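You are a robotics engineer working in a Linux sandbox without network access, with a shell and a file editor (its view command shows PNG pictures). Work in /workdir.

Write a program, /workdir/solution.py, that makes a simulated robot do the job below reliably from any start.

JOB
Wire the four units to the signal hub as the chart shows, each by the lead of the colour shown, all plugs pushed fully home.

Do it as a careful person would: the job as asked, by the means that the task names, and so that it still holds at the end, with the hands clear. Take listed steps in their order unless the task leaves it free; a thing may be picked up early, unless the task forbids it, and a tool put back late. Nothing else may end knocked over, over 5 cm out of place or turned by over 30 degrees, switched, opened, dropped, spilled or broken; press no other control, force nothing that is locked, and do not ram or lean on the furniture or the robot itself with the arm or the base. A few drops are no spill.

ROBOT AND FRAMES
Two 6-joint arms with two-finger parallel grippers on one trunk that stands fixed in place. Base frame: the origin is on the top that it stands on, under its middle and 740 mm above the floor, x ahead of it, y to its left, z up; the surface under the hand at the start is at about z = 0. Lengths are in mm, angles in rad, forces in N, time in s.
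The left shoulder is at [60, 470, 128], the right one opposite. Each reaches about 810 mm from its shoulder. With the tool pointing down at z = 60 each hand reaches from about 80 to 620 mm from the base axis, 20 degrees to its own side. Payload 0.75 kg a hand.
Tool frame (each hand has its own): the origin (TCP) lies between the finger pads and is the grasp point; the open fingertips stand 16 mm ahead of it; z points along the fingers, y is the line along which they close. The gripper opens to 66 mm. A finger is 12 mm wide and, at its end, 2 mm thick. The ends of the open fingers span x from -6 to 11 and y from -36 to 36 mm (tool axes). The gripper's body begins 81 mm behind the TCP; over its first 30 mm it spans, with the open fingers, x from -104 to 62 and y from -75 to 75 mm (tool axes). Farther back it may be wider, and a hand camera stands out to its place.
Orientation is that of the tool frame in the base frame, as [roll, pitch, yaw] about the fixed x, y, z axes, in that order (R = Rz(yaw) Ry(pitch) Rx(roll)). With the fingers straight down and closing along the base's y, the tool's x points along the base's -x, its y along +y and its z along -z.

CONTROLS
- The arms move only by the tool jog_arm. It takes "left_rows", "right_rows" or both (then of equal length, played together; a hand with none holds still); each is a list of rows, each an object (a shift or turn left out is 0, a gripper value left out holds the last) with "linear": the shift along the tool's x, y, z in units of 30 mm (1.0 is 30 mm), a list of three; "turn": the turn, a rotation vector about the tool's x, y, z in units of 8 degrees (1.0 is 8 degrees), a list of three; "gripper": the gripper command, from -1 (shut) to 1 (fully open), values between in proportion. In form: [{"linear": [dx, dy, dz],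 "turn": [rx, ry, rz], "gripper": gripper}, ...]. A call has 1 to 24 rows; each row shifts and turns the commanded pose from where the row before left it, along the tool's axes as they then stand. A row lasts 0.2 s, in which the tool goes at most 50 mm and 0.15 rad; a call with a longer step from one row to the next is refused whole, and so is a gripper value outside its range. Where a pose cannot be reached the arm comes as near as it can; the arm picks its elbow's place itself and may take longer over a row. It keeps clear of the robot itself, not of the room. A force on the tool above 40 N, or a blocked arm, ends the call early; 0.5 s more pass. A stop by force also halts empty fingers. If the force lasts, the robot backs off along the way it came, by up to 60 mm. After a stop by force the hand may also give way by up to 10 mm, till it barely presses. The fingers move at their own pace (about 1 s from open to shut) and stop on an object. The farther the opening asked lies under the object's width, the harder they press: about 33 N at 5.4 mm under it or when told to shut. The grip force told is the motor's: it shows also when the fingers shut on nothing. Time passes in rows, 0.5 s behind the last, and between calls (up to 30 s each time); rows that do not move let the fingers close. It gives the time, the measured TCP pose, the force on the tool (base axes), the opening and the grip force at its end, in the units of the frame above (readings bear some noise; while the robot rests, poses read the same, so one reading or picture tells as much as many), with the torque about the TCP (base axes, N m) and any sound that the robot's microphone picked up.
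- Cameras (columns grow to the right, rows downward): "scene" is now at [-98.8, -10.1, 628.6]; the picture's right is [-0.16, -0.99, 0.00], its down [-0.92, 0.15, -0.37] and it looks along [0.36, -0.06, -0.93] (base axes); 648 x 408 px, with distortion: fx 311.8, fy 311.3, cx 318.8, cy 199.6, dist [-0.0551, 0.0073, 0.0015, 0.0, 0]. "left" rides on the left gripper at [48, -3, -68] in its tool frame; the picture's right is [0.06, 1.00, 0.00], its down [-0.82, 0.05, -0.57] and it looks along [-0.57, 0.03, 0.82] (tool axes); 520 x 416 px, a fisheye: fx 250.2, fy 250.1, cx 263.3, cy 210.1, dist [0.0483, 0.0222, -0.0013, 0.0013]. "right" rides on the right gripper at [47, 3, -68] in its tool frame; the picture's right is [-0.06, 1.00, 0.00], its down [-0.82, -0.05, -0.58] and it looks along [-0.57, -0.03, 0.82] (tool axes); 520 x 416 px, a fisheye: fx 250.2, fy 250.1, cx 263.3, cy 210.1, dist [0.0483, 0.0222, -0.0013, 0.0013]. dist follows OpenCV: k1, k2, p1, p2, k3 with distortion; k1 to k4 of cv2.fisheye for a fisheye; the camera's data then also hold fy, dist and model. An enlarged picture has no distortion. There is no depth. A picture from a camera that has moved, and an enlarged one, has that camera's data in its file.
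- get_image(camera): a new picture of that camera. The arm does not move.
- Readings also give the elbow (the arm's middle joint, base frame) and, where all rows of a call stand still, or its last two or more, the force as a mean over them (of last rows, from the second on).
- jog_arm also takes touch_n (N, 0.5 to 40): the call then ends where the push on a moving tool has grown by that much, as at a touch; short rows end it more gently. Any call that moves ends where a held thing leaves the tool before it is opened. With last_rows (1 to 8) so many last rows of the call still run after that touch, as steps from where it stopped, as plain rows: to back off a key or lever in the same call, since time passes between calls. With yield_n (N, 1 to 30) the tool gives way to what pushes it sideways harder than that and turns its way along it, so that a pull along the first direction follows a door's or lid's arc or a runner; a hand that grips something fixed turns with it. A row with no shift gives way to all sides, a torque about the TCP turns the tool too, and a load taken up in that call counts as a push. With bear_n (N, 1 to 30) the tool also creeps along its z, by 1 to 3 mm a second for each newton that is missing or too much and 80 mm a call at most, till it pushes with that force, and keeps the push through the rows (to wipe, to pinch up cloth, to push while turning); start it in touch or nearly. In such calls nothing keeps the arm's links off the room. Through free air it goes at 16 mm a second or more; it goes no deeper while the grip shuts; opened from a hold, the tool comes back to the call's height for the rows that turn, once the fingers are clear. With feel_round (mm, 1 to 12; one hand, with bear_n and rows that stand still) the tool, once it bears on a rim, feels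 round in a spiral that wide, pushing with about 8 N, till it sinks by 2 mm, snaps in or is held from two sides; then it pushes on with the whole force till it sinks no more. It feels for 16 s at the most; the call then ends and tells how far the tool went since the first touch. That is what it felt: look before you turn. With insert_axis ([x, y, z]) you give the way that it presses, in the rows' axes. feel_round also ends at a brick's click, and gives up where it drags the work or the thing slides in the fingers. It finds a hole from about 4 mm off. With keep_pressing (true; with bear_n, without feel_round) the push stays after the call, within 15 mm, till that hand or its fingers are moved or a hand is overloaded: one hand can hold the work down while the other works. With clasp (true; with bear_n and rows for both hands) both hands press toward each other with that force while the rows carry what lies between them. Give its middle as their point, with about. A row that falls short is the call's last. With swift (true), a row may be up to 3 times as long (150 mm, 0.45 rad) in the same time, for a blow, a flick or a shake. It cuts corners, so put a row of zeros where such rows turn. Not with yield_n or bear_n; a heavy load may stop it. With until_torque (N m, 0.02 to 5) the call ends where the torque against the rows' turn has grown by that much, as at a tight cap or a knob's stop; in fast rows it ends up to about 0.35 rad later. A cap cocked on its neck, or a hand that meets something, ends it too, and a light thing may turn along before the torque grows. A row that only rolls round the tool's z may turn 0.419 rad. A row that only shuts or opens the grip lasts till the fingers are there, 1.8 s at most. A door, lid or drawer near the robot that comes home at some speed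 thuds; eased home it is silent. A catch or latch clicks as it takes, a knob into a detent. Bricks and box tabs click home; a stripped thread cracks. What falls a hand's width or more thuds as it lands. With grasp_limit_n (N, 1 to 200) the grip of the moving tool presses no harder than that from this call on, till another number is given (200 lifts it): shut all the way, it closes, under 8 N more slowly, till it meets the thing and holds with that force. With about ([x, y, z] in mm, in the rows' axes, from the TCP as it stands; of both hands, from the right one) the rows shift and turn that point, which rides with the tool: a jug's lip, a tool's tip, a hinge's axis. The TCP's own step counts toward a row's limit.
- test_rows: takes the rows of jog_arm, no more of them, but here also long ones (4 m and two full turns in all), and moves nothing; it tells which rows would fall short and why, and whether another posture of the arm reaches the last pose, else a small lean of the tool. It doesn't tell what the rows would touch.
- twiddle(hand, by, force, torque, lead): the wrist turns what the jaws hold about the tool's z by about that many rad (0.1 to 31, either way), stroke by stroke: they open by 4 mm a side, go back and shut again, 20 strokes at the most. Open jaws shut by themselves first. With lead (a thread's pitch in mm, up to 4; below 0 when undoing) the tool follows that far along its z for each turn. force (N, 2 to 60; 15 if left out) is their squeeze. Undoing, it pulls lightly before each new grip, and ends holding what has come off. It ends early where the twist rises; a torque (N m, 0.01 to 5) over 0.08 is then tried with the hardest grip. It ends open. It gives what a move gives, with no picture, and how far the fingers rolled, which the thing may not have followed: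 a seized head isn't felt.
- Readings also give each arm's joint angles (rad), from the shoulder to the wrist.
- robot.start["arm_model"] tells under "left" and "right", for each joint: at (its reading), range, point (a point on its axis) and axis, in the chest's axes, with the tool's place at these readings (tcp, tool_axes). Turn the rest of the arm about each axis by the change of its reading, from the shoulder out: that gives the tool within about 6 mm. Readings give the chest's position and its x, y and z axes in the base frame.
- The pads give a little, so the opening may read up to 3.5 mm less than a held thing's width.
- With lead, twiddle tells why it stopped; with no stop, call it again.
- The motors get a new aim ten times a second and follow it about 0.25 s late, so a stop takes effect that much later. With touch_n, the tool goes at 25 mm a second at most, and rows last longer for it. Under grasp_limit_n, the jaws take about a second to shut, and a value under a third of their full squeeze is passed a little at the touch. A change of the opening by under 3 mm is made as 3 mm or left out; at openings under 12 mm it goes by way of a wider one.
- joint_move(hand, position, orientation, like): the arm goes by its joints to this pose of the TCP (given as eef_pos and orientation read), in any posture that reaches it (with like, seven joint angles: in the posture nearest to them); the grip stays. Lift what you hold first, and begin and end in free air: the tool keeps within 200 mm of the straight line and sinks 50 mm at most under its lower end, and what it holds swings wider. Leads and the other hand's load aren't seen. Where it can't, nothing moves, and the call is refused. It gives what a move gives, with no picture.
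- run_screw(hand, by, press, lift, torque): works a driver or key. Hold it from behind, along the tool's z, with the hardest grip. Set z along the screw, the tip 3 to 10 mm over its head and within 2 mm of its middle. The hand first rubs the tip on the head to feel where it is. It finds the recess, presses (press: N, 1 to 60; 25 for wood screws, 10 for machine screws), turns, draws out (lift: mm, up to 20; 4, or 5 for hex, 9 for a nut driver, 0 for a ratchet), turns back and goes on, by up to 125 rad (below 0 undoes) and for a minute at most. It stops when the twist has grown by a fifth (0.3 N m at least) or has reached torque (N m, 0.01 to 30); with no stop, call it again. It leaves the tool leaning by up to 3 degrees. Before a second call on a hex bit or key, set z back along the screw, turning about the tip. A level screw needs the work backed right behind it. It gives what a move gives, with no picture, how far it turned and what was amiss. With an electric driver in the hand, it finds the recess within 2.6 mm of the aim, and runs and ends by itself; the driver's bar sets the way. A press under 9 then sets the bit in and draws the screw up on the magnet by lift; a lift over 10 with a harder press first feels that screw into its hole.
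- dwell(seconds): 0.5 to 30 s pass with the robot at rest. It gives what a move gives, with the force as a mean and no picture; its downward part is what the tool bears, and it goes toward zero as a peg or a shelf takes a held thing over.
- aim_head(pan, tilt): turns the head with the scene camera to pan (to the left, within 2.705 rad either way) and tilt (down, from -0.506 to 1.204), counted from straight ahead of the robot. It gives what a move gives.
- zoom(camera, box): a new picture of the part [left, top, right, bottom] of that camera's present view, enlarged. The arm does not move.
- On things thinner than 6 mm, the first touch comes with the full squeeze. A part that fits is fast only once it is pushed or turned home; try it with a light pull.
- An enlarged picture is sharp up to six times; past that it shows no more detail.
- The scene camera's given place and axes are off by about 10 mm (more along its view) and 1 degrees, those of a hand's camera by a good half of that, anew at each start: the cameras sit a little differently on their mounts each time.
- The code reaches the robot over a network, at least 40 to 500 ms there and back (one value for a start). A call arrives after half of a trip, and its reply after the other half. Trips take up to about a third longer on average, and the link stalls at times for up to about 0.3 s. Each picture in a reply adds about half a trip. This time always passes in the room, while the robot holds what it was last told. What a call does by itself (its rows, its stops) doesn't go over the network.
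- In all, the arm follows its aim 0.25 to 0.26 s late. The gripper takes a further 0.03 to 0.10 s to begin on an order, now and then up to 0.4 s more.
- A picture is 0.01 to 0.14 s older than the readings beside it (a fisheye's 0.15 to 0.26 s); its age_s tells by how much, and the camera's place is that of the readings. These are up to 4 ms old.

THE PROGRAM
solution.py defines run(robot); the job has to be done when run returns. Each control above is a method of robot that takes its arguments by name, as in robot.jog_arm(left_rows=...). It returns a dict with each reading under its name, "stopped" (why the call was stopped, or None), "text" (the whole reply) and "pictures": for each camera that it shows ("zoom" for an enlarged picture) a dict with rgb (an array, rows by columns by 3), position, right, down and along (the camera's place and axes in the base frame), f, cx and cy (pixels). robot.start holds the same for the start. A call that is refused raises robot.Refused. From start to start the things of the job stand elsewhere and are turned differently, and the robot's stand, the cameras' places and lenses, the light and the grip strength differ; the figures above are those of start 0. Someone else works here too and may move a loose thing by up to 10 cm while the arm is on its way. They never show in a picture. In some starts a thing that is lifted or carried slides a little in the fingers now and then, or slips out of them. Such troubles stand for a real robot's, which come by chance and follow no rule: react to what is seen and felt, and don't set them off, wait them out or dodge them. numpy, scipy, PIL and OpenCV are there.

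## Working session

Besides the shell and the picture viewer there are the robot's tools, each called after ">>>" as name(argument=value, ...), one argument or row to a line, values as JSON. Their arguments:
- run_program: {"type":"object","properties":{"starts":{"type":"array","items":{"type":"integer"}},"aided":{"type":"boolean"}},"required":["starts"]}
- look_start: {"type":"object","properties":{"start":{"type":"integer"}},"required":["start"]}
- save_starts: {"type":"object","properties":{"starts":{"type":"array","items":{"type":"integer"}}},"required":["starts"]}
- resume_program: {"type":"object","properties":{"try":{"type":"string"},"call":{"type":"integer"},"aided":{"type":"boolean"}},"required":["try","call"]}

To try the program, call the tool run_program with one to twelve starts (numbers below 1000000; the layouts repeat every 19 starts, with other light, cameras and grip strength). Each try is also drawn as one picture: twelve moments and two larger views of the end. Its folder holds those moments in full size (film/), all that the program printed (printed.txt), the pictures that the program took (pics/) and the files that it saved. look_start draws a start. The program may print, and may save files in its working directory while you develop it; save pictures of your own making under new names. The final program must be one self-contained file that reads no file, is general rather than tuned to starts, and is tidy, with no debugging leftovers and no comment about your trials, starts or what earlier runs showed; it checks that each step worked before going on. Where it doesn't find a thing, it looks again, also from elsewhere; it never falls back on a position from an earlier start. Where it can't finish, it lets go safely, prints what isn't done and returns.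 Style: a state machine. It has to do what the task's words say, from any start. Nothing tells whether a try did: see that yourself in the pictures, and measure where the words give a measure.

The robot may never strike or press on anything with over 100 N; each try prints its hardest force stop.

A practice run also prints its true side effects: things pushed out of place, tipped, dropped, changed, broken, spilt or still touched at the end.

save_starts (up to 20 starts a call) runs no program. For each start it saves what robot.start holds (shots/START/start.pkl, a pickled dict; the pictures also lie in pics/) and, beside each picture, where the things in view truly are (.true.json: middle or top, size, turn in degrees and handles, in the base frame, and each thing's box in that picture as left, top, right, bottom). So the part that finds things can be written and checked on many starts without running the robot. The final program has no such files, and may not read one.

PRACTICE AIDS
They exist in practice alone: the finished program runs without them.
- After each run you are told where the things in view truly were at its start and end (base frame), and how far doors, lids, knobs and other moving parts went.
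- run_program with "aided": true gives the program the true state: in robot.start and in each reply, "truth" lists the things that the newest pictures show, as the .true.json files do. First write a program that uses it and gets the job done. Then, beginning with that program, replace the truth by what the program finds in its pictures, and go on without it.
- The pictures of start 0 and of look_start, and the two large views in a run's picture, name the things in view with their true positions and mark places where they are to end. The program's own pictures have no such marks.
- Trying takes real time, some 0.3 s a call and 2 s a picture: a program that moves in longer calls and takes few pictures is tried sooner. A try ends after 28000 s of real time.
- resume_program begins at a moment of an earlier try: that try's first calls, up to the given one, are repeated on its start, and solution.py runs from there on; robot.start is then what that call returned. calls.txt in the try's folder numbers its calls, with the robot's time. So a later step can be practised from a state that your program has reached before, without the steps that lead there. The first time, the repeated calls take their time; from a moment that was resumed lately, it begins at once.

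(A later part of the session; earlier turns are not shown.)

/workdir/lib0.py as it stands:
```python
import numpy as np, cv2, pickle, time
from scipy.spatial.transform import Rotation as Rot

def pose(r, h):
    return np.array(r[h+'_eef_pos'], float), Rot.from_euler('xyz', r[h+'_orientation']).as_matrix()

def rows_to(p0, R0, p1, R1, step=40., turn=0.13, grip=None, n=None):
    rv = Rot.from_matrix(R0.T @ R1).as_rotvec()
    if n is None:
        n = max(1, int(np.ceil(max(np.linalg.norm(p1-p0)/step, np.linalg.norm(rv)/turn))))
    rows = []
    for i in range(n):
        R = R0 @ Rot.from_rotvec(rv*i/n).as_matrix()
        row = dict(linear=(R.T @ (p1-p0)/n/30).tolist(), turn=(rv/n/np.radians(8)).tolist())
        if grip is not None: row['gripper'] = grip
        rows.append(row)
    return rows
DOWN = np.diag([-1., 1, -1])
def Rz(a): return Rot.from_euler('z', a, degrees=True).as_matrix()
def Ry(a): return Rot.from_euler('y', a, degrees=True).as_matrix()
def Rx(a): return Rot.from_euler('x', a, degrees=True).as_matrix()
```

```bash
cd /workdir; ls -R runs/003_start1 | head -60; cat runs/003_start1/calls.txt; cut -c1-600 runs/003_start1/printed.txt | head -130
```

```text
runs/003_start1:
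calls.txt
film
film.png
pics
printed.txt
solution.py

runs/003_start1/film:
00_0s.png
01_0s.png
02_0s.png
03_4s.png
04_4s.png
05_4s.png
06_4s.png
07_4s.png
08_4s.png
09_8s.png
10_8s.png
11_8s.png

runs/003_start1/pics:
000_left.json
000_left.png
000_right.json
000_right.png
000_scene.json
000_scene.png
003_scene.json
003_scene.png
004_zoom.json
004_zoom.png
005_zoom.json
005_zoom.png
006_zoom.json
006_zoom.png
007_zoom.json
007_zoom.png
008_zoom.json
008_zoom.png
009_zoom.json
009_zoom.png
1 2.6 s jog_arm
2 3.7 s aim_head
3 3.7 s get_image
4 3.8 s zoom
5 3.9 s zoom
6 4.0 s zoom
7 4.1 s zoom
8 4.2 s zoom
9 4.2 s zoom
10 5.8 s dwell
11 6.6 s jog_arm
12 7.4 s jog_arm
13 8.1 s jog_arm
dict_keys(['stopped', 'text', 'time', 'left_eef_pos', 'left_orientation', 'left_wrist_force', 'left_moment', 'left_width', 'left_grasp_force', 'left_joint angles', 'left_elbow', 'right_eef_pos', 'right_orientation', 'right_wrist_force', 'right_moment', 'right_width', 'right_grasp_force', 'right_joint angles', 'right_elbow', 'chest position', 'chest axes', 'head pan, tilt', 'truth', 'pictures', 'arm_model'])
[{'name': 'yellow jack lead', 'centre': [127.0, -172.0, 3.0], 'corners': [[95.0, -276.0, 2.0], [202.0, -71.0, 7.0], [163.0, -51.0, 7.0], [65.0, -258.0, 2.0]], 'top_z': 8.0}, {'name': 'yellow jack plug', 'centre': [179.0, -20.0, 8.0], 'size': [15.0, 15.0, 74.0], 'yaw': -16.0, 'tilt': 90, 'foot_top_z': [0.0, 15.0]}, {'name': 'yellow jack plug', 'centre': [218.0, -40.0, 8.0], 'size': [15.0, 15.0, 74.0], 'yaw': -21.0, 'tilt': 90, 'foot_top_z': [0.0, 15.0]}, {'name': 'red jack lead', 'centre': [207.0, 310.0, 3.0], 'corners': [[213.0, 183.0, 7.0], [236.0, 417.0, 2.0], [206.0, 421.0, 2.0], [169.0, 18
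time: 2.6
left_eef_pos: [280.9, 330.8, 260.5]
left_orientation: [-3.14, -0.002, -3.138]
left_wrist_force: [5.4, -4.9, 4.4]
left_moment: [0.2, 0.12, 0.01]
left_width: 65.9
left_grasp_force: 0.1
left_joint angles: [0.56, -0.319, 0.0, 1.794, 0.003, 1.667, 0.564]
left_elbow: [27.8, 490.0, 431.9]
right_eef_pos: [280.9, -328.1, 259.4]
right_orientation: [3.133, 0.002, 3.138]
right_wrist_force: [6.5, 3.8, 3.6]
right_moment: [0.08, -0.32, 0.0]
right_width: 65.9
right_grasp_force: 0.2
right_joint angles: [0.565, -0.318, 0.0, 1.796, 0.007, 1.658, 0.571]
right_elbow: [29.0, -490.2, 432.0]
left joints allow a turn about the tool's z of: [3.491, -2.443]
right joints allow a turn about the tool's z of: [2.443, -3.491]
chest position: [0.0, -0.0, 128.0]
chest axes: [[1.0, 0.0, 0.0], [0.0, 1.0, 0.0], [0.0, 0.0, 1.0]]
head pan, tilt: [0.061, 1.059]
dict_keys(['stopped', 'text', 'time', 'left_eef_pos', 'left_orientation', 'left_wrist_force', 'left_moment', 'left_width', 'left_grasp_force', 'left_joint angles', 'left_elbow', 'right_eef_pos', 'right_orientation', 'right_wrist_force', 'right_moment', 'right_width', 'right_grasp_force', 'right_joint angles', 'right_elbow', "left joints allow a turn about the tool's z of", "right joints allow a turn about the tool's z of", 'chest position', 'chest axes', 'head pan, tilt', 'truth', 'pictures']) dict_keys([])
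time: 3.7
left_eef_pos: [280.4, 331.2, 260.0]
left_orientation: [-3.14, -0.002, -3.138]
left_wrist_force: [6.1, -4.3, 4.5]
left_moment: [0.16, 0.11, 0.03]
left_width: 65.9
left_grasp_force: 0.1
left_joint angles: [0.56, -0.321, 0.0, 1.796, 0.003, 1.667, 0.562]
left_elbow: [27.8, 490.0, 431.9]
right_eef_pos: [280.5, -328.3, 259.3]
right_orientation: [3.135, 0.0, 3.138]
right_wrist_force: [5.3, 4.8, 2.9]
right_moment: [0.09, -0.31, -0.02]
right_width: 65.9
right_grasp_force: 0.1
right_joint angles: [0.565, -0.318, 0.0, 1.798, 0.007, 1.66, 0.569]
right_elbow: [28.0, -490.1, 432.1]
chest position: [0.0, -0.0, 128.0]
chest axes: [[1.0, 0.0, 0.0], [0.0, 1.0, 0.0], [0.0, 0.0, 1.0]]
head pan, tilt: [0.0, 1.0]
dict_keys(['stopped', 'text', 'time', 'left_eef_pos', 'left_orientation', 'left_wrist_force', 'left_moment', 'left_width', 'left_grasp_force', 'left_joint angles', 'left_elbow', 'right_eef_pos', 'right_orientation', 'right_wrist_force', 'right_moment', 'right_width', 'right_grasp_force', 'right_joint angles', 'right_elbow', 'chest position', 'chest axes', 'head pan, tilt', 'truth', 'pictures']) dict_keys([])
taken
dict_keys(['stopped', 'text', 'taken', 'truth', 'pictures']) dict_keys(['scene'])
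[{'name': 'yellow jack lead', 'centre': [127.0, -172.0, 3.0], 'corners': [[95.0, -276.0, 2.0], [202.0, -71.0, 7.0], [163.0, -51.0, 7.0], [65.0, -258.0, 2.0]], 'top_z': 8.0}, {'name': 'yellow jack plug', 'centre': [179.0, -20.0, 8.0], 'size': [15.0, 15.0, 74.0], 'yaw': -16.0, 'tilt': 90, 'foot_top_z': [0.0, 15.0]}, {'name': 'yellow jack plug', 'centre': [218.0, -40.0, 8.0], 'size': [15.0, 15.0, 74.0], 'yaw': -21.0, 'tilt': 90, 'foot_top_z': [0.0, 15.0]}, {'name': 'red jack lead', 'centre': [207.0, 310.0, 3.0], 'corners': [[213.0, 183.0, 7.0], [236.0, 417.0, 2.0], [206.0, 421.0, 2.0], [169.0, 18
5.62 times; it has an f, cx and cy of its own
{'position': array([-8.220e+01, -1.000e-01,  6.421e+02]), 'right': array([-4.e-04, -1.e+00,  0.e+00]), 'down': array([-8.418e-01,  3.000e-04, -5.398e-01]), 'along': array([ 5.398e-01, -2.000e-04, -8.418e-01]), 'f': 1725.0, 'cx': 1276.3, 'cy': 702.2, 'age_s': 0.099, 'rgb': (411, 648, 3)}
5.83 times; it has an f, cx and cy of its own
{'position': array([-8.220e+01, -1.000e-01,  6.421e+02]), 'right': array([-4.e-04, -1.e+00,  0.e+00]), 'down': array([-8.418e-01,  3.000e-04, -5.398e-01]), 'along': array([ 5.398e-01, -2.000e-04, -8.418e-01]), 'f': 1789.8, 'cx': 767.4, 'cy': 712.5, 'age_s': 0.089, 'rgb': (411, 648, 3)}
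5.91 times; it has an f, cx and cy of its own
{'position': array([-8.220e+01, -1.000e-01,  6.421e+02]), 'right': array([-4.e-04, -1.e+00,  0.e+00]), 'down': array([-8.418e-01,  3.000e-04, -5.398e-01]), 'along': array([ 5.398e-01, -2.000e-04, -8.418e-01]), 'f': 1815.1, 'cx': 352.8, 'cy': 716.8, 'age_s': 0.102, 'rgb': (411, 648, 3)}
5.81 times; it has an f, cx and cy of its own
{'position': array([-8.220e+01, -1.000e-01,  6.421e+02]), 'right': array([-4.e-04, -1.e+00,  0.e+00]), 'down': array([-8.418e-01,  3.000e-04, -5.398e-01]), 'along': array([ 5.398e-01, -2.000e-04, -8.418e-01]), 'f': 1783.0, 'cx': -179.6, 'cy': 711.3, 'age_s': 0.092, 'rgb': (411, 648, 3)}
2.85 times; it has an f, cx and cy of its own
{'position': array([-8.220e+01, -1.000e-01,  6.421e+02]), 'right': array([-4.e-04, -1.e+00,  0.e+00]), 'down': array([-8.418e-01,  3.000e-04, -5.398e-01]), 'along': array([ 5.398e-01, -2.000e-04, -8.418e-01]), 'f': 875.4, 'cx': 320.3, 'cy': 614.3, 'age_s': 0.082, 'rgb': (411, 648, 3)}
3.57 times; it has an f, cx and cy of its own
{'position': array([-8.220e+01, -1.000e-01,  6.421e+02]), 'right': array([-4.e-04, -1.e+00,  0.e+00]), 'down': array([-8.418e-01,  3.000e-04, -5.398e-01]), 'along': array([ 5.398e-01, -2.000e-04, -8.418e-01]), 'f': 1096.9, 'cx': 355.9, 'cy': 240.1, 'age_s': 0.072, 'rgb': (411, 648, 3)}
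time: 5.8
left_eef_pos: [280.0, 331.1, 259.9]
left_orientation: [-3.14, -0.002, -3.138]
left_wrist_force: [6.0, -3.2, 4.4]
left_mean force: [5.67, -3.95, 4.14]
left_moment: [0.17, 0.1, 0.02]
left_width: 65.9
left_grasp_force: 0.0
left_joint angles: [0.56, -0.321, 0.0, 1.798, 0.003, 1.667, 0.562]
left_elbow: [27.8, 490.0, 431.9]
right_eef_pos: [280.3, -328.4, 259.1]
right_orientation: [3.135, 0.0, 3.138]
right_wrist_force: [5.4, 3.3, 1.5]
right_mean force: [5.41, 4.13, 2.68]
right_moment: [0.06, -0.26, -0.01]
right_width: 65.9
right_grasp_force: 0.1
right_joint angles: [0.565, -0.319, 0.0, 1.798, 0.007, 1.66, 0.569]
right_elbow: [28.0, -490.1, 432.1]
chest position: [0.0, -0.0, 128.0]
chest axes: [[1.0, 0.0, 0.0], [0.0, 1.0, 0.0], [0.0, 0.0, 1.0]]
head pan, tilt: [0.0, 1.0]
time: 6.6
left_eef_pos: [280.0, 331.1, 259.8]
left_orientation: [-3.14, -0.002, -3.138]
left_wrist_force: [4.2, -4.0, 3.4]
left_mean force: [5.36, -3.82, 4.07]
left_moment: [0.18, 0.12, 0.04]
left_width: 65.9
left_grasp_force: 0.1
left_joint angles: [0.56, -0.321, 0.0, 1.798, 0.003, 1.667, 0.562]
left_elbow: [27.9, 490.2, 430.9]
right_eef_pos: [280.2, -328.5, 259.0]
right_orientation: [3.135, -0.002, 3.138]
right_wrist_force: [5.1, 4.9, 1.7]
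right_mean force: [4.66, 3.76, 2.23]
right_moment: [0.05, -0.26, 0.0]
right_width: 65.9
right_grasp_force: 0.1
right_joint angles: [0.565, -0.319, 0.0, 1.799, 0.007, 1.66, 0.569]
right_elbow: [28.0, -490.1, 432.1]
left joints allow a turn about the tool's z of: [3.491, -2.443]
right joints allow a turn about the tool's z of: [2.443, -3.491]
chest position: [0.0, -0.0, 128.0]
chest axes: [[1.0, 0.0, 0.0], [0.0, 1.0, 0.0], [0.0, 0.0, 1.0]]
head pan, tilt: [0.0, 1.0]
time: 7.4
left_eef_pos: [279.9, 331.2, 259.8]
left_orientation: [-3.14, -0.002, -3.138]
left_wrist_force: [4.0, -3.4, 4.4]
left_mean force: [5.02, -3.64, 3.43]
left_moment: [0.16, 0.09, -0.01]
left_width: 65.9
left_grasp_force: 0.0
left_joint angles: [0.56, -0.321, 0.0, 1.798, 0.003, 1.667, 0.562]
left_elbow: [27.9, 490.2, 430.9]
right_eef_pos: [280.1, -328.5, 259.0]
right_orientation: [3.135, -0.002, 3.138]
right_wrist_force: [3.8, 3.9, 2.3]
right_mean force: [4.84, 3.81, 2.02]
right_moment: [0.04, -0.18, -0.05]
right_width: 65.9
right_grasp_force: 0.0
right_joint angles: [0.565, -0.319, 0.0, 1.799, 0.007, 1.66, 0.569]
right_elbow: [28.0, -490.1, 432.1]
left joints allow a turn about the tool's z of: [3.491, -2.443]
right joints allow a turn about the tool's z of: [2.443, -3.491]
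chest position: [0.0, -0.0, 128.0]
chest axes: [[1.0, 0.0, 0.0], [0.0, 1.0, 0.0], [0.0, 0.0, 1.0]]
```

View /workdir/runs/003_start1/film.png

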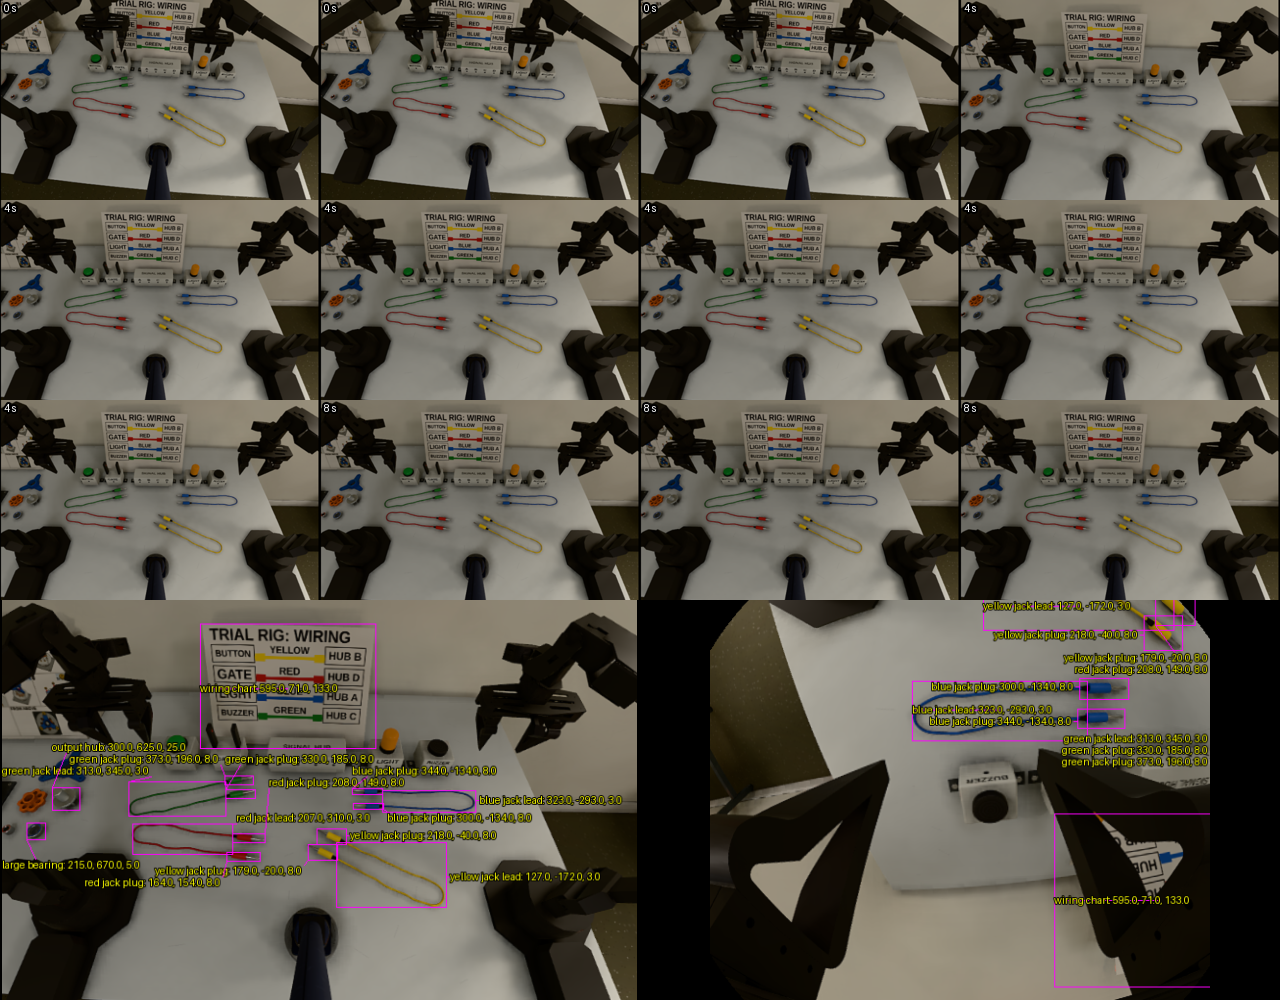

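```bash
cd /workdir; cat > mont.py <<'EOF'
import sys,cv2,numpy as np,glob,os
def mont(files,out,cols=2,scale=1.0):
    ims=[]
    for f in files:
        im=cv2.imread(f)
        if scale!=1: im=cv2.resize(im,None,fx=scale,fy=scale,interpolation=cv2.INTER_AREA)
        cv2.putText(im,os.path.basename(f)[:-4],(5,18),0,0.55,(0,255,255),1)
        ims.append(im)
    h=max(i.shape[0] for i in ims); w=max(i.shape[1] for i in ims)
    rows=(len(ims)+cols-1)//cols
    M=np.zeros((rows*h,cols*w,3),np.uint8)
    for k,im in enumerate(ims):
        M[k//cols*h:k//cols*h+im.shape[0],k%cols*w:k%cols*w+im.shape[1]]=im
    cv2.imwrite(out,M)
if __name__=='__main__':
    mont(sys.argv[4:],sys.argv[1],int(sys.argv[2]),float(sys.argv[3]))
EOF
python3 mont.py tmp/m.png 2 1 runs/003_start1/pics/*zoom.png
```

```text
(no output)
```

View /workdir/tmp/m.png

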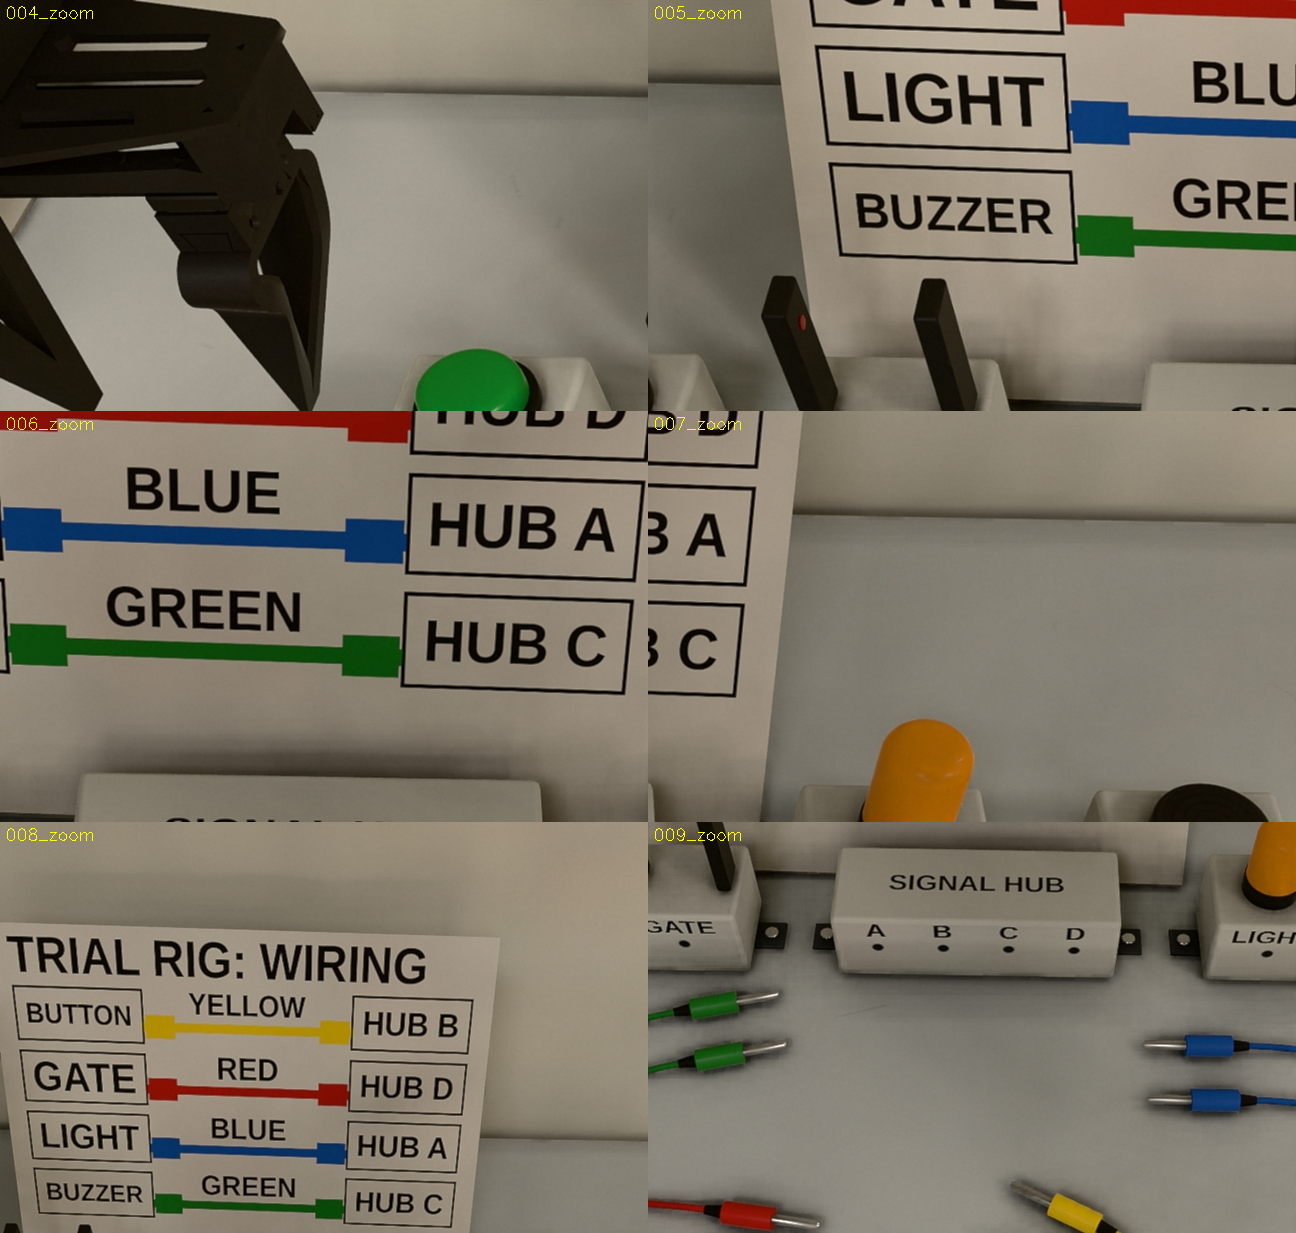

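```bash
cd /workdir; cat >> lib0.py <<'EOF'

class Bot:
    def __init__(s, robot):
        s.robot = robot; s.r = robot.start; s.log = []
        s.cmd = {h: pose(s.r, h) for h in ('left', 'right')}
    def note(s, tag, h=None):
        r = s.r
        s.log.append((tag, {k: v for k, v in r.items() if k not in ('pictures',)}, dict(s.cmd)))
        if h:
            p, R = pose(r, h); pc, Rc = s.cmd[h]
            print(tag, 't', r['time'], 'p', p, 'err', (p-pc).round(1), np.degrees(Rot.from_matrix(R@Rc.T).as_rotvec()).round(1), 'F', r.get(h+'_mean force', r[h+'_wrist_force']), 'w', r[h+'_width'], r[h+'_grasp_force'], r['stopped'] or '')
    def go(s, h, p, R=None, grip=None, step=30., still=0, tag='go', **kw):
        p = np.array(p, float)
        if R is None: R = s.cmd[h][1]
        rows = rows_to(*s.cmd[h], p, R, step=step, grip=grip) + [{}]*still
        while rows:
            s.r = s.robot.jog_arm(**{h+'_rows': rows[:24]}, **kw); rows = rows[24:]
        s.cmd[h] = (p, R)
        s.note(tag, h)
    def pic(s, cam, box=None):
        r = s.robot.get_image(camera=cam) if box is None else s.robot.zoom(camera=cam, box=box)
        s.log.append(('pic', r, {k: v for k, v in s.r.items() if k != 'pictures'}))
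        return list(r['pictures'].values())[0]
    def save(s):
        pickle.dump(s.log, open('log.pkl', 'wb'))
EOF
cat lib0.py > solution.py; cat >> solution.py <<'EOF'
def run(robot):
    b = Bot(robot)
    b.go('left', [280,330,260], DOWN)
    T = Ry(-35) @ DOWN
    print(T[:,2])
    b.go('right', [300,-20,200], T); b.pic('right')
    b.go('right', [340,30,120], T); b.pic('right'); b.pic('right',[130,40,390,248])
    b.go('right', [380,30,60], T, grip=-0.5, still=4); b.pic('right'); b.pic('right',[180,80,350,216])
    b.go('right', [380,30,60], T, grip=-1, still=4); b.pic('right'); b.pic('right',[220,110,306,180])
    b.go('right', [380,-60,60], T, grip=1, still=4); b.pic('right')
    b.go('right', [380,-170,60], T); b.pic('right')
    b.go('right', [380,-270,60], T); b.pic('right')
    b.pic('scene')
    b.go('right', [344,-134,80], Rz(90)@T); b.pic('right')
    b.go('right', [344,-134,40], Rz(90)@T); b.pic('right'); b.pic('right',[150,80,380,264])
    b.pic('scene')
    b.save()
EOF
```

```text
(no output)
```

>>> run_program(
  starts=[1],
  aided=true,
)

```text
start 1: the program ran to its end; ended at 18 s after 25 calls; force stops 0; side effects: none; picture: runs/004_start1/film.png
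truly, at the start (base frame, mm): yellow jack lead middle [127.0, -172.0, 3.0]; yellow jack plug middle [179.0, -20.0, 8.0], turned -16.0 degrees; yellow jack plug middle [218.0, -40.0, 8.0], turned -21.0 degrees; red jack lead middle [207.0, 310.0, 3.0]; red jack plug middle [164.0, 154.0, 8.0], turned 169.0 degrees; red jack plug middle [208.0, 149.0, 8.0], turned -3.0 degrees; blue jack lead middle [323.0, -293.0, 3.0]; blue jack plug middle [300.0, -134.0, 8.0], turned 174.0 degrees; blue jack plug middle [344.0, -134.0, 8.0], turned 158.0 degrees; green jack lead middle [313.0, 345.0, 3.0]; green jack plug middle [330.0, 185.0, 8.0], turned -178.0 degrees; green jack plug middle [373.0, 196.0, 8.0], turned 17.0 degrees; wiring chart middle [595.0, 71.0, 133.0], turned -91.0 degrees
truly, at the end (base frame, mm): yellow jack lead middle [127.0, -172.0, 3.0]; yellow jack plug middle [179.0, -20.0, 8.0], turned -16.0 degrees; yellow jack plug middle [218.0, -40.0, 8.0], turned -21.0 degrees; red jack lead middle [207.0, 310.0, 3.0]; red jack plug middle [164.0, 154.0, 8.0], turned 169.0 degrees; red jack plug middle [208.0, 149.0, 8.0], turned -3.0 degrees; blue jack lead middle [323.0, -293.0, 3.0]; blue jack plug middle [300.0, -134.0, 8.0], turned 174.0 degrees; blue jack plug middle [344.0, -134.0, 8.0], turned 158.0 degrees; green jack lead middle [313.0, 345.0, 3.0]; green jack plug middle [330.0, 185.0, 8.0], turned -178.0 degrees; green jack plug middle [373.0, 196.0, 8.0], turned 17.0 degrees; wiring chart middle [595.0, 71.0, 133.0], turned -91.0 degrees; output hub middle [300.0, 625.0, 25.0], turned -90.0 degrees; large bearing middle [215.0, 670.0, 5.0], turned 180.0 degrees
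go t 1.6 p [280.7 330.4 261.6] err [0.7 0.4 1.6] [-0.1  0.3  0.3] F [5.2, -4.5, 4.4] w 65.9 0.1 
[ 0.57357644  0.         -0.81915204]
go t 3.1 p [298.  -22.1 200.9] err [-2.  -2.1  0.9] [-0.4  0.4 -0.1] F [-2.8, -10.8, -2.1] w 65.9 0.1 
go t 4.6 p [338.6  27.1 119.8] err [-1.4 -2.9 -0.2] [-0.4  0.2 -0.2] F [-4.1, -13.3, -1.1] w 65.9 0.1 
go t 6.7 p [380.4  29.7  60.2] err [ 0.4 -0.3  0.2] [-0.2 -0.  -0.2] F [-4.73, -11.95, 0.56] w 16.5 0.2 
go t 8.6 p [380.7  29.8  60.2] err [ 0.7 -0.2  0.2] [-0.2 -0.1 -0.3] F [-4.45, -12.02, 0.47] w 0.0 22.9 
go t 10.8 p [379.  -60.   50.6] err [-1.   0.  -9.4] [-0.9  0.4 -0.1] F [5.29, 11.26, -2.73] w 65.7 0.1 
go t 12.2 p [ 380.7 -167.9   56.5] err [ 0.7  2.1 -3.5] [-0.4  0.3 -0.2] F [4.8, 9.1, -1.7] w 65.7 0.1 
go t 13.7 p [ 378.8 -269.1   58.1] err [-1.2  0.9 -1.9] [ 0.2  0.3 -0.6] F [5.6, 5.6, -2.3] w 65.7 0.0 
go t 17.0 p [ 343.9 -136.5   81.2] err [-0.1 -2.5  1.2] [ 0.1 -0.1 -0.6] F [-6.6, -5.4, -0.4] w 65.7 0.1 
go t 18.0 p [ 345.4 -131.3   44.6] err [1.4 2.7 4.6] [ 0.4 -0.5  0. ] F [2.0, 0.2, 4.6] w 65.7 0.0
```

```bash
cd /workdir; ls runs/004_start1 runs/004_start1/pics | grep -v json | tr '\n' ' '; python3 mont.py tmp/m.png 3 1 $(ls runs/004_start1/pics/*.png | grep -v 000_ | grep -v scene | head -9);  python3 mont.py tmp/m2.png 2 1 $(ls runs/004_start1/pics/*.png | grep -v 000_ | tail -6)
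```

```text
runs/004_start1: calls.txt film film.png log.pkl pics printed.txt solution.py  runs/004_start1/pics: 000_left.png 000_right.png 000_scene.png 003_right.png 005_right.png 006_zoom.png 009_right.png 010_zoom.png 012_right.png 013_zoom.png 015_right.png 018_right.png 020_right.png 021_scene.png 023_right.png 025_right.png 026_zoom.png 027_scene.png 
```

View /workdir/tmp/m.png

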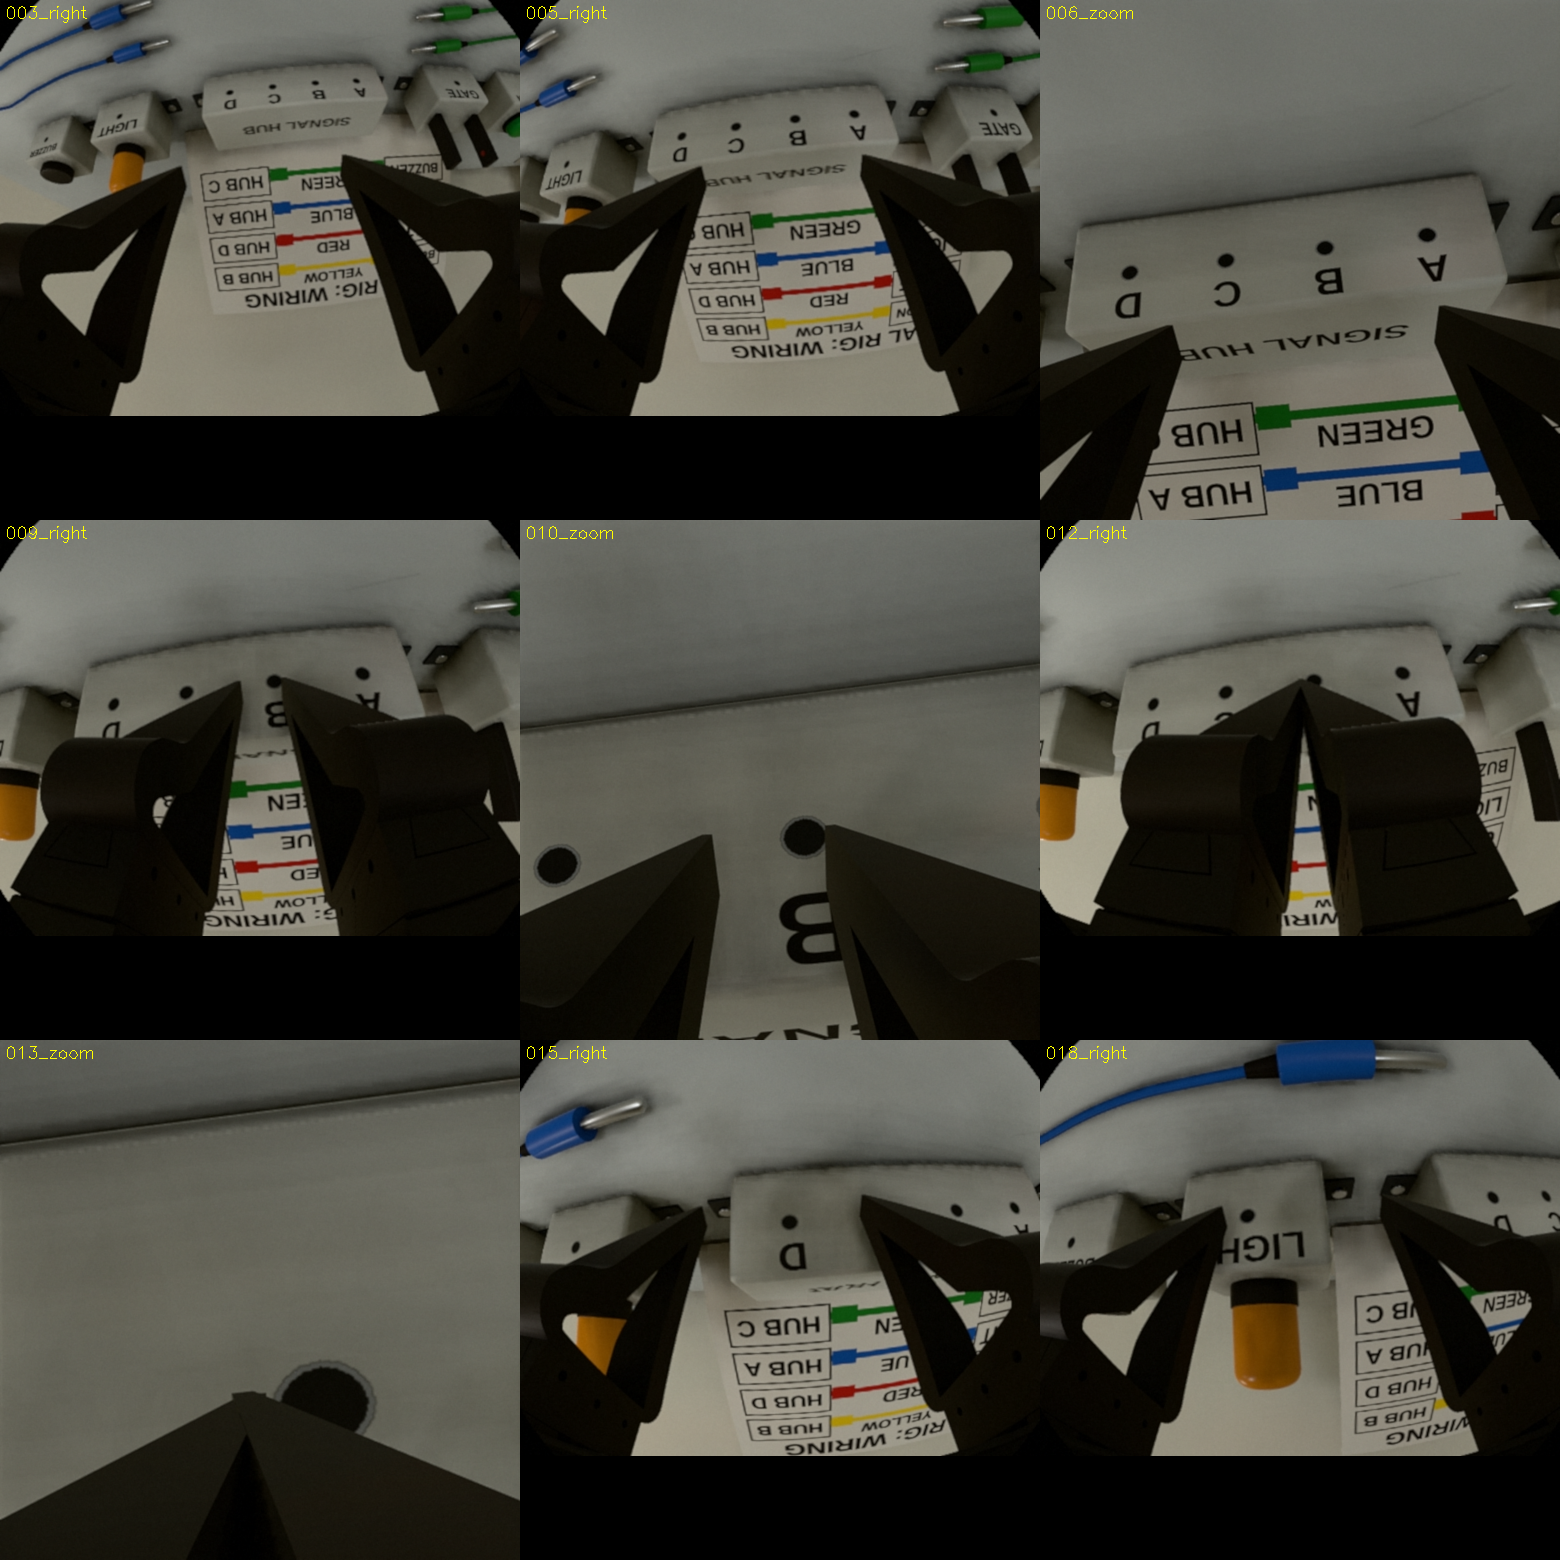

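View /workdir/tmp/m2.png

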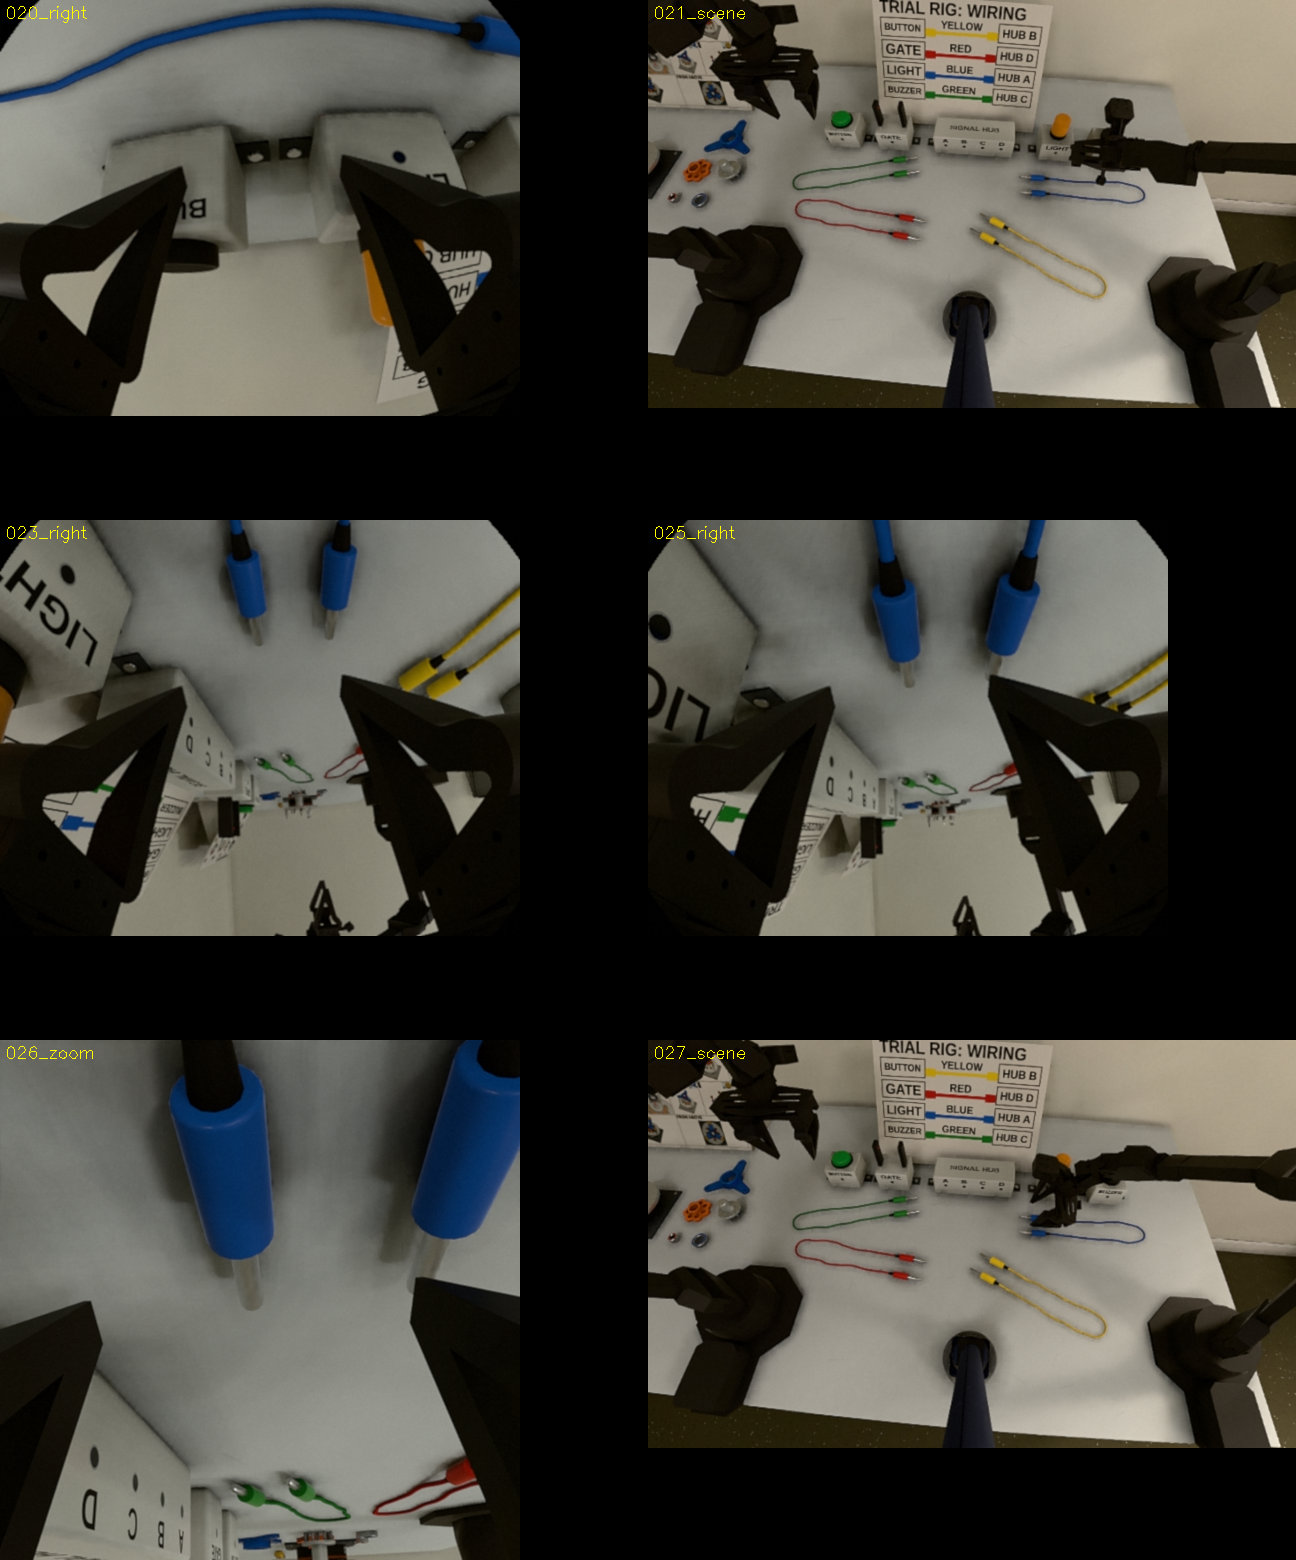

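```bash
cd /workdir; cat > cam.py <<'EOF'
import numpy as np, cv2, json, pickle, glob
from scipy.spatial.transform import Rotation as Rot
from scipy.optimize import least_squares
np.set_printoptions(precision=2, suppress=True, linewidth=170)
class Cam:
    def __init__(s, d):
        s.d=d; s.rgb=d.get('rgb'); s.f=d['f']; s.fy=d.get('fy',d['f']); s.c=np.array([d['cx'],d['cy']])
        s.model=d.get('model'); s.k=np.array(d.get('dist',[0]*5),float)
        s.p=np.array(d['position'],float); s.R=Rot.from_matrix(np.c_[d['right'],d['down'],d['along']]).as_matrix()
        s.K=np.array([[s.f,0,s.c[0]],[0,s.fy,s.c[1]],[0,0,1]])
    def rays(s, uv):
        uv=np.asarray(uv,float).reshape(-1,1,2)
        if s.model=='fisheye': n=cv2.fisheye.undistortPoints(uv,s.K,s.k)
        else: n=cv2.undistortPoints(uv,s.K,s.k)
        n=np.c_[n.reshape(-1,2),np.ones(len(uv))]
        return n/np.linalg.norm(n,axis=1)[:,None]
    def px(s, X):
        X=np.asarray(X,float).reshape(-1,3)
        if s.model=='fisheye':
            r=np.hypot(X[:,0],X[:,1])+1e-9; t=np.arctan2(r,X[:,2]); t2=t*t
            d=t*(1+t2*(s.k[0]+t2*(s.k[1]+t2*(s.k[2]+t2*s.k[3]))))
            n=X[:,:2]*(d/r)[:,None]
        else:
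            n=X[:,:2]/X[:,2:]; r2=(n*n).sum(1); x,y=n.T; k=s.k
            q=1+r2*(k[0]+r2*(k[1]+r2*k[4]))
            n=np.c_[x*q+2*k[2]*x*y+k[3]*(r2+2*x*x), y*q+k[2]*(r2+2*y*y)+2*k[3]*x*y]
        return n*[s.f,s.fy]+s.c
    def proj(s, X): return s.px((np.asarray(X,float).reshape(-1,3)-s.p)@s.R)
    def onz(s, uv, z):
        d=s.rays(uv)@s.R.T
        return s.p+d*((z-s.p[2])/d[:,2])[:,None]
def load(f):
    d=json.load(open(f[:-4]+'.json')); d['rgb']=cv2.imread(f)[:,:,::-1].copy(); return Cam(d)
def tri(cams, uvs):
    A=np.zeros((3,3)); b=np.zeros(3)
    for c,uv in zip(cams,uvs):
        d=c.rays(uv)[0]@c.R.T; P=np.eye(3)-np.outer(d,d); A+=P; b+=P@c.p
    return np.linalg.solve(A,b)
EOF
python3 -c "
from cam import *
z=load('runs/003_start1/pics/009_zoom.png')
H=[(229,125),(295,126),(360,127.5),(426,128.5),(36,121),(619,132)]
print(z.onz(H,30))
print('blue plugs',z.onz([(498,223),(537,223),(584,224),(602,224)],7.5), z.onz([(500,278),(544,278),(591,278),(609,278)],7.5))
print('green',z.onz([(131,173),(90,180),(43,187),(26,190)],7.5))
print('hub base', z.onz([(191,149),(466,154)],0))
a=load('runs/004_start1/pics/003_right.png');b=load('runs/004_start1/pics/005_right.png');c=load('runs/004_start1/pics/009_right.png')
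for A,B,C,Z in zip([(357,81),(315,83),(272,87),(230,92)],[(334,114),(275,119),(216,127),(162,136)],[(362,153),(274,161),(186,172),(113,184)],H):
    print(tri([a,b,c],[A,B,C]), tri([z,c],[Z,C]))
for f in ['013_zoom','010_zoom','026_zoom']: print(open('runs/004_start1/pics/'+f+'.json').read())
"
```

```text
[[ 407.52   89.9    30.  ]
 [ 406.6    42.97   30.  ]
 [ 405.22   -3.2    30.  ]
 [ 404.3   -50.     30.  ]
 [ 411.2   227.64   30.  ]
 [ 401.11 -186.46   30.  ]]
blue plugs [[ 338.8   -98.91    7.5 ]
 [ 338.79 -125.98    7.5 ]
 [ 337.94 -158.52    7.5 ]
 [ 337.94 -171.01    7.5 ]] [[ 294.43  -97.13    7.5 ]
 [ 294.41 -126.72    7.5 ]
 [ 294.4  -158.32    7.5 ]
 [ 294.4  -170.42    7.5 ]]
green [[381.81 160.6    7.5 ]
 [375.66 189.12   7.5 ]
 [369.56 221.66   7.5 ]
 [366.96 233.3    7.5 ]]
hub base [[409.08 120.83   0.  ]
 [404.41 -80.91   0.  ]]
[395.47  75.31  31.11] [425.57  90.57  10.5 ]
[401.95  33.7   29.09] [408.15  38.89  27.3 ]
[408.9  -11.05  27.05] [399.13  -4.32  35.91]
[410.31 -55.98  29.1 ] [401.93 -48.99  34.81]
{"position": [303.1, 33.4, 89.9], "right": [0.0549, 0.998, 0.032], "down": [0.3365, -0.0486, 0.9404], "along": [0.9401, -0.0409, -0.3384], "f": 1432.1, "cx": 261.6, "cy": 649.3, "age_s": 0.184}
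{"position": [302.9, 33.1, 90.0], "right": [0.0536, 0.998, 0.0313], "down": [0.3388, -0.0477, 0.9396], "along": [0.9394, -0.0398, -0.3407], "f": 682.1, "cx": 254.1, "cy": 450.8, "age_s": 0.186}
{"position": [342.5, -209.4, 73.6], "right": [-0.9983, 0.0511, 0.0246], "down": [0.0402, 0.3328, 0.9421], "along": [0.04, 0.9416, -0.3343], "f": 489.4, "cx": 255.5, "cy": 350.2, "age_s": 0.177}
```

```bash
cd /workdir; cat > plugfit.py <<'EOF'
from cam import *
HUE={'red':2,'yellow':24,'green':62,'blue':107}
def colour_mask(rgb, colour):
    im=cv2.GaussianBlur(rgb.astype(np.float32),(0,0),0.8)
    mx=im.max(2); mn=im.min(2); ch=mx-mn
    hsv=cv2.cvtColor(im,cv2.COLOR_RGB2HSV)
    dh=np.abs((hsv[...,0]/2-HUE[colour]+90)%180-90)
    core=(dh<14)&(hsv[...,1]>0.55)&(ch>18)
    return core,ch,im
def edges(rgb,colour,seed):
    core,ch,im=colour_mask(rgb,colour)
    k=cv2.getStructuringElement(cv2.MORPH_ELLIPSE,(7,7))
    loc=cv2.dilate(ch*core,k)
    m=((ch>0.5*loc)&(loc>0)).astype(np.uint8)
    n,lab=cv2.connectedComponents(m)
    m=(lab==lab[seed[1],seed[0]]).astype(np.uint8)
    c=max(cv2.findContours(m,cv2.RETR_EXTERNAL,cv2.CHAIN_APPROX_NONE)[0],key=len)[:,0].astype(float)
    t=np.roll(c,-3,0)-np.roll(c,3,0); nrm=np.c_[-t[:,1],t[:,0]]; nrm/=np.linalg.norm(nrm,axis=1)[:,None]+1e-9
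    o=np.clip((c+nrm*4).round().astype(int),0,[m.shape[1]-1,m.shape[0]-1])
    return c+0.5*nrm, nrm, im[o[:,1],o[:,0]].mean(1), m
def hull(cam,c,a,L=32,r=7.5,fil=1.0):
    u=np.cross(a,[0.3,0.1,1]);u/=np.linalg.norm(u);v=np.cross(a,u)
    t=np.linspace(0,2*np.pi,48,endpoint=False); ring=np.outer(np.cos(t),u)+np.outer(np.sin(t),v)
    P=np.vstack([c+a*s*(L/2-e)+ring*(r-g) for s in(-1,1) for e,g in((0,fil),(.3*fil,.3*fil),(fil,0))])
    q=cam.proj(P); i=cv2.convexHull(q.astype(np.float32),returnPoints=False)[:,0]
    return q[i]
def sd(h,pts):
    e=np.roll(h,-1,0)-h; n=np.c_[e[:,1],-e[:,0]]; n/=np.linalg.norm(n,axis=1)[:,None]
    return (pts@n.T-(n*h).sum(1)).max(1)
def axis(yaw,pit): return np.array([np.cos(yaw)*np.cos(pit),np.sin(yaw)*np.cos(pit),np.sin(pit)])
def fit(cam,pts,c0,yaw,L=32,r=7.5,fil=1.):
    f=lambda x: sd(hull(cam,x[:3],axis(*x[3:5]),L,r,fil),pts)
    s=least_squares(f,[*c0,yaw,0],loss='soft_l1',f_scale=0.5,x_scale=[1,1,1,.05,.05])
    return s.x,np.abs(s.fun).mean()
if __name__=='__main__':
    cam=load('runs/004_start1/pics/026_zoom.png')
    vis=cv2.resize(cam.rgb,None,fx=2,fy=2)
    for seed,c0 in (((230,130),[344,-142,7.5]),((470,110),[300,-142,7.5])):
        p,n,o,m=edges(cam.rgb,'blue',seed)
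        ok=(o>28)&(p.min(1)>3)&(p.max(1)<516)
        for L,fil in((32,1),(32,.5),(32,1.5),(31,1),(33,1)):
            x,e=fit(cam,p[ok],c0,np.pi/2,L=L,fil=fil); print(L,fil,x[:3],np.degrees(x[3:]),e)
        for q in p[ok]: cv2.circle(vis,(int(q[0]*2+.5),int(q[1]*2+.5)),0,(255,255,0))
    cv2.imwrite('tmp/m.png',cv2.convertScaleAbs(vis[:620,250:,::-1],alpha=1.7))
EOF
python3 plugfit.py
```

```text
32 1 [ 349.39 -136.88    4.41] [92.53  5.52] 0.39793874059635553
32 0.5 [ 349.4  -136.57    4.22] [92.32  3.8 ] 0.32909373833077804
32 1.5 [ 349.38 -137.21    4.6 ] [92.75  7.34] 0.4883449325565468
31 1 [ 349.37 -137.36    4.69] [92.85  8.14] 0.5448128084356988
33 1 [ 349.41 -136.46    4.19] [92.25  3.17] 0.3180382752816778
32 1 [ 303.93 -136.43    1.63] [88.87  6.94] 0.24038606408186475
32 0.5 [ 304.19 -136.93    2.01] [90.06  4.98] 0.23552452933667165
32 1.5 [ 303.69 -135.94    1.28] [87.65  8.95] 0.2522963040832652
31 1 [ 303.94 -135.93    1.69] [88.87  6.94] 0.24038603384322213
33 1 [ 303.92 -136.92    1.57] [88.87  6.94] 0.2403860673996796
```

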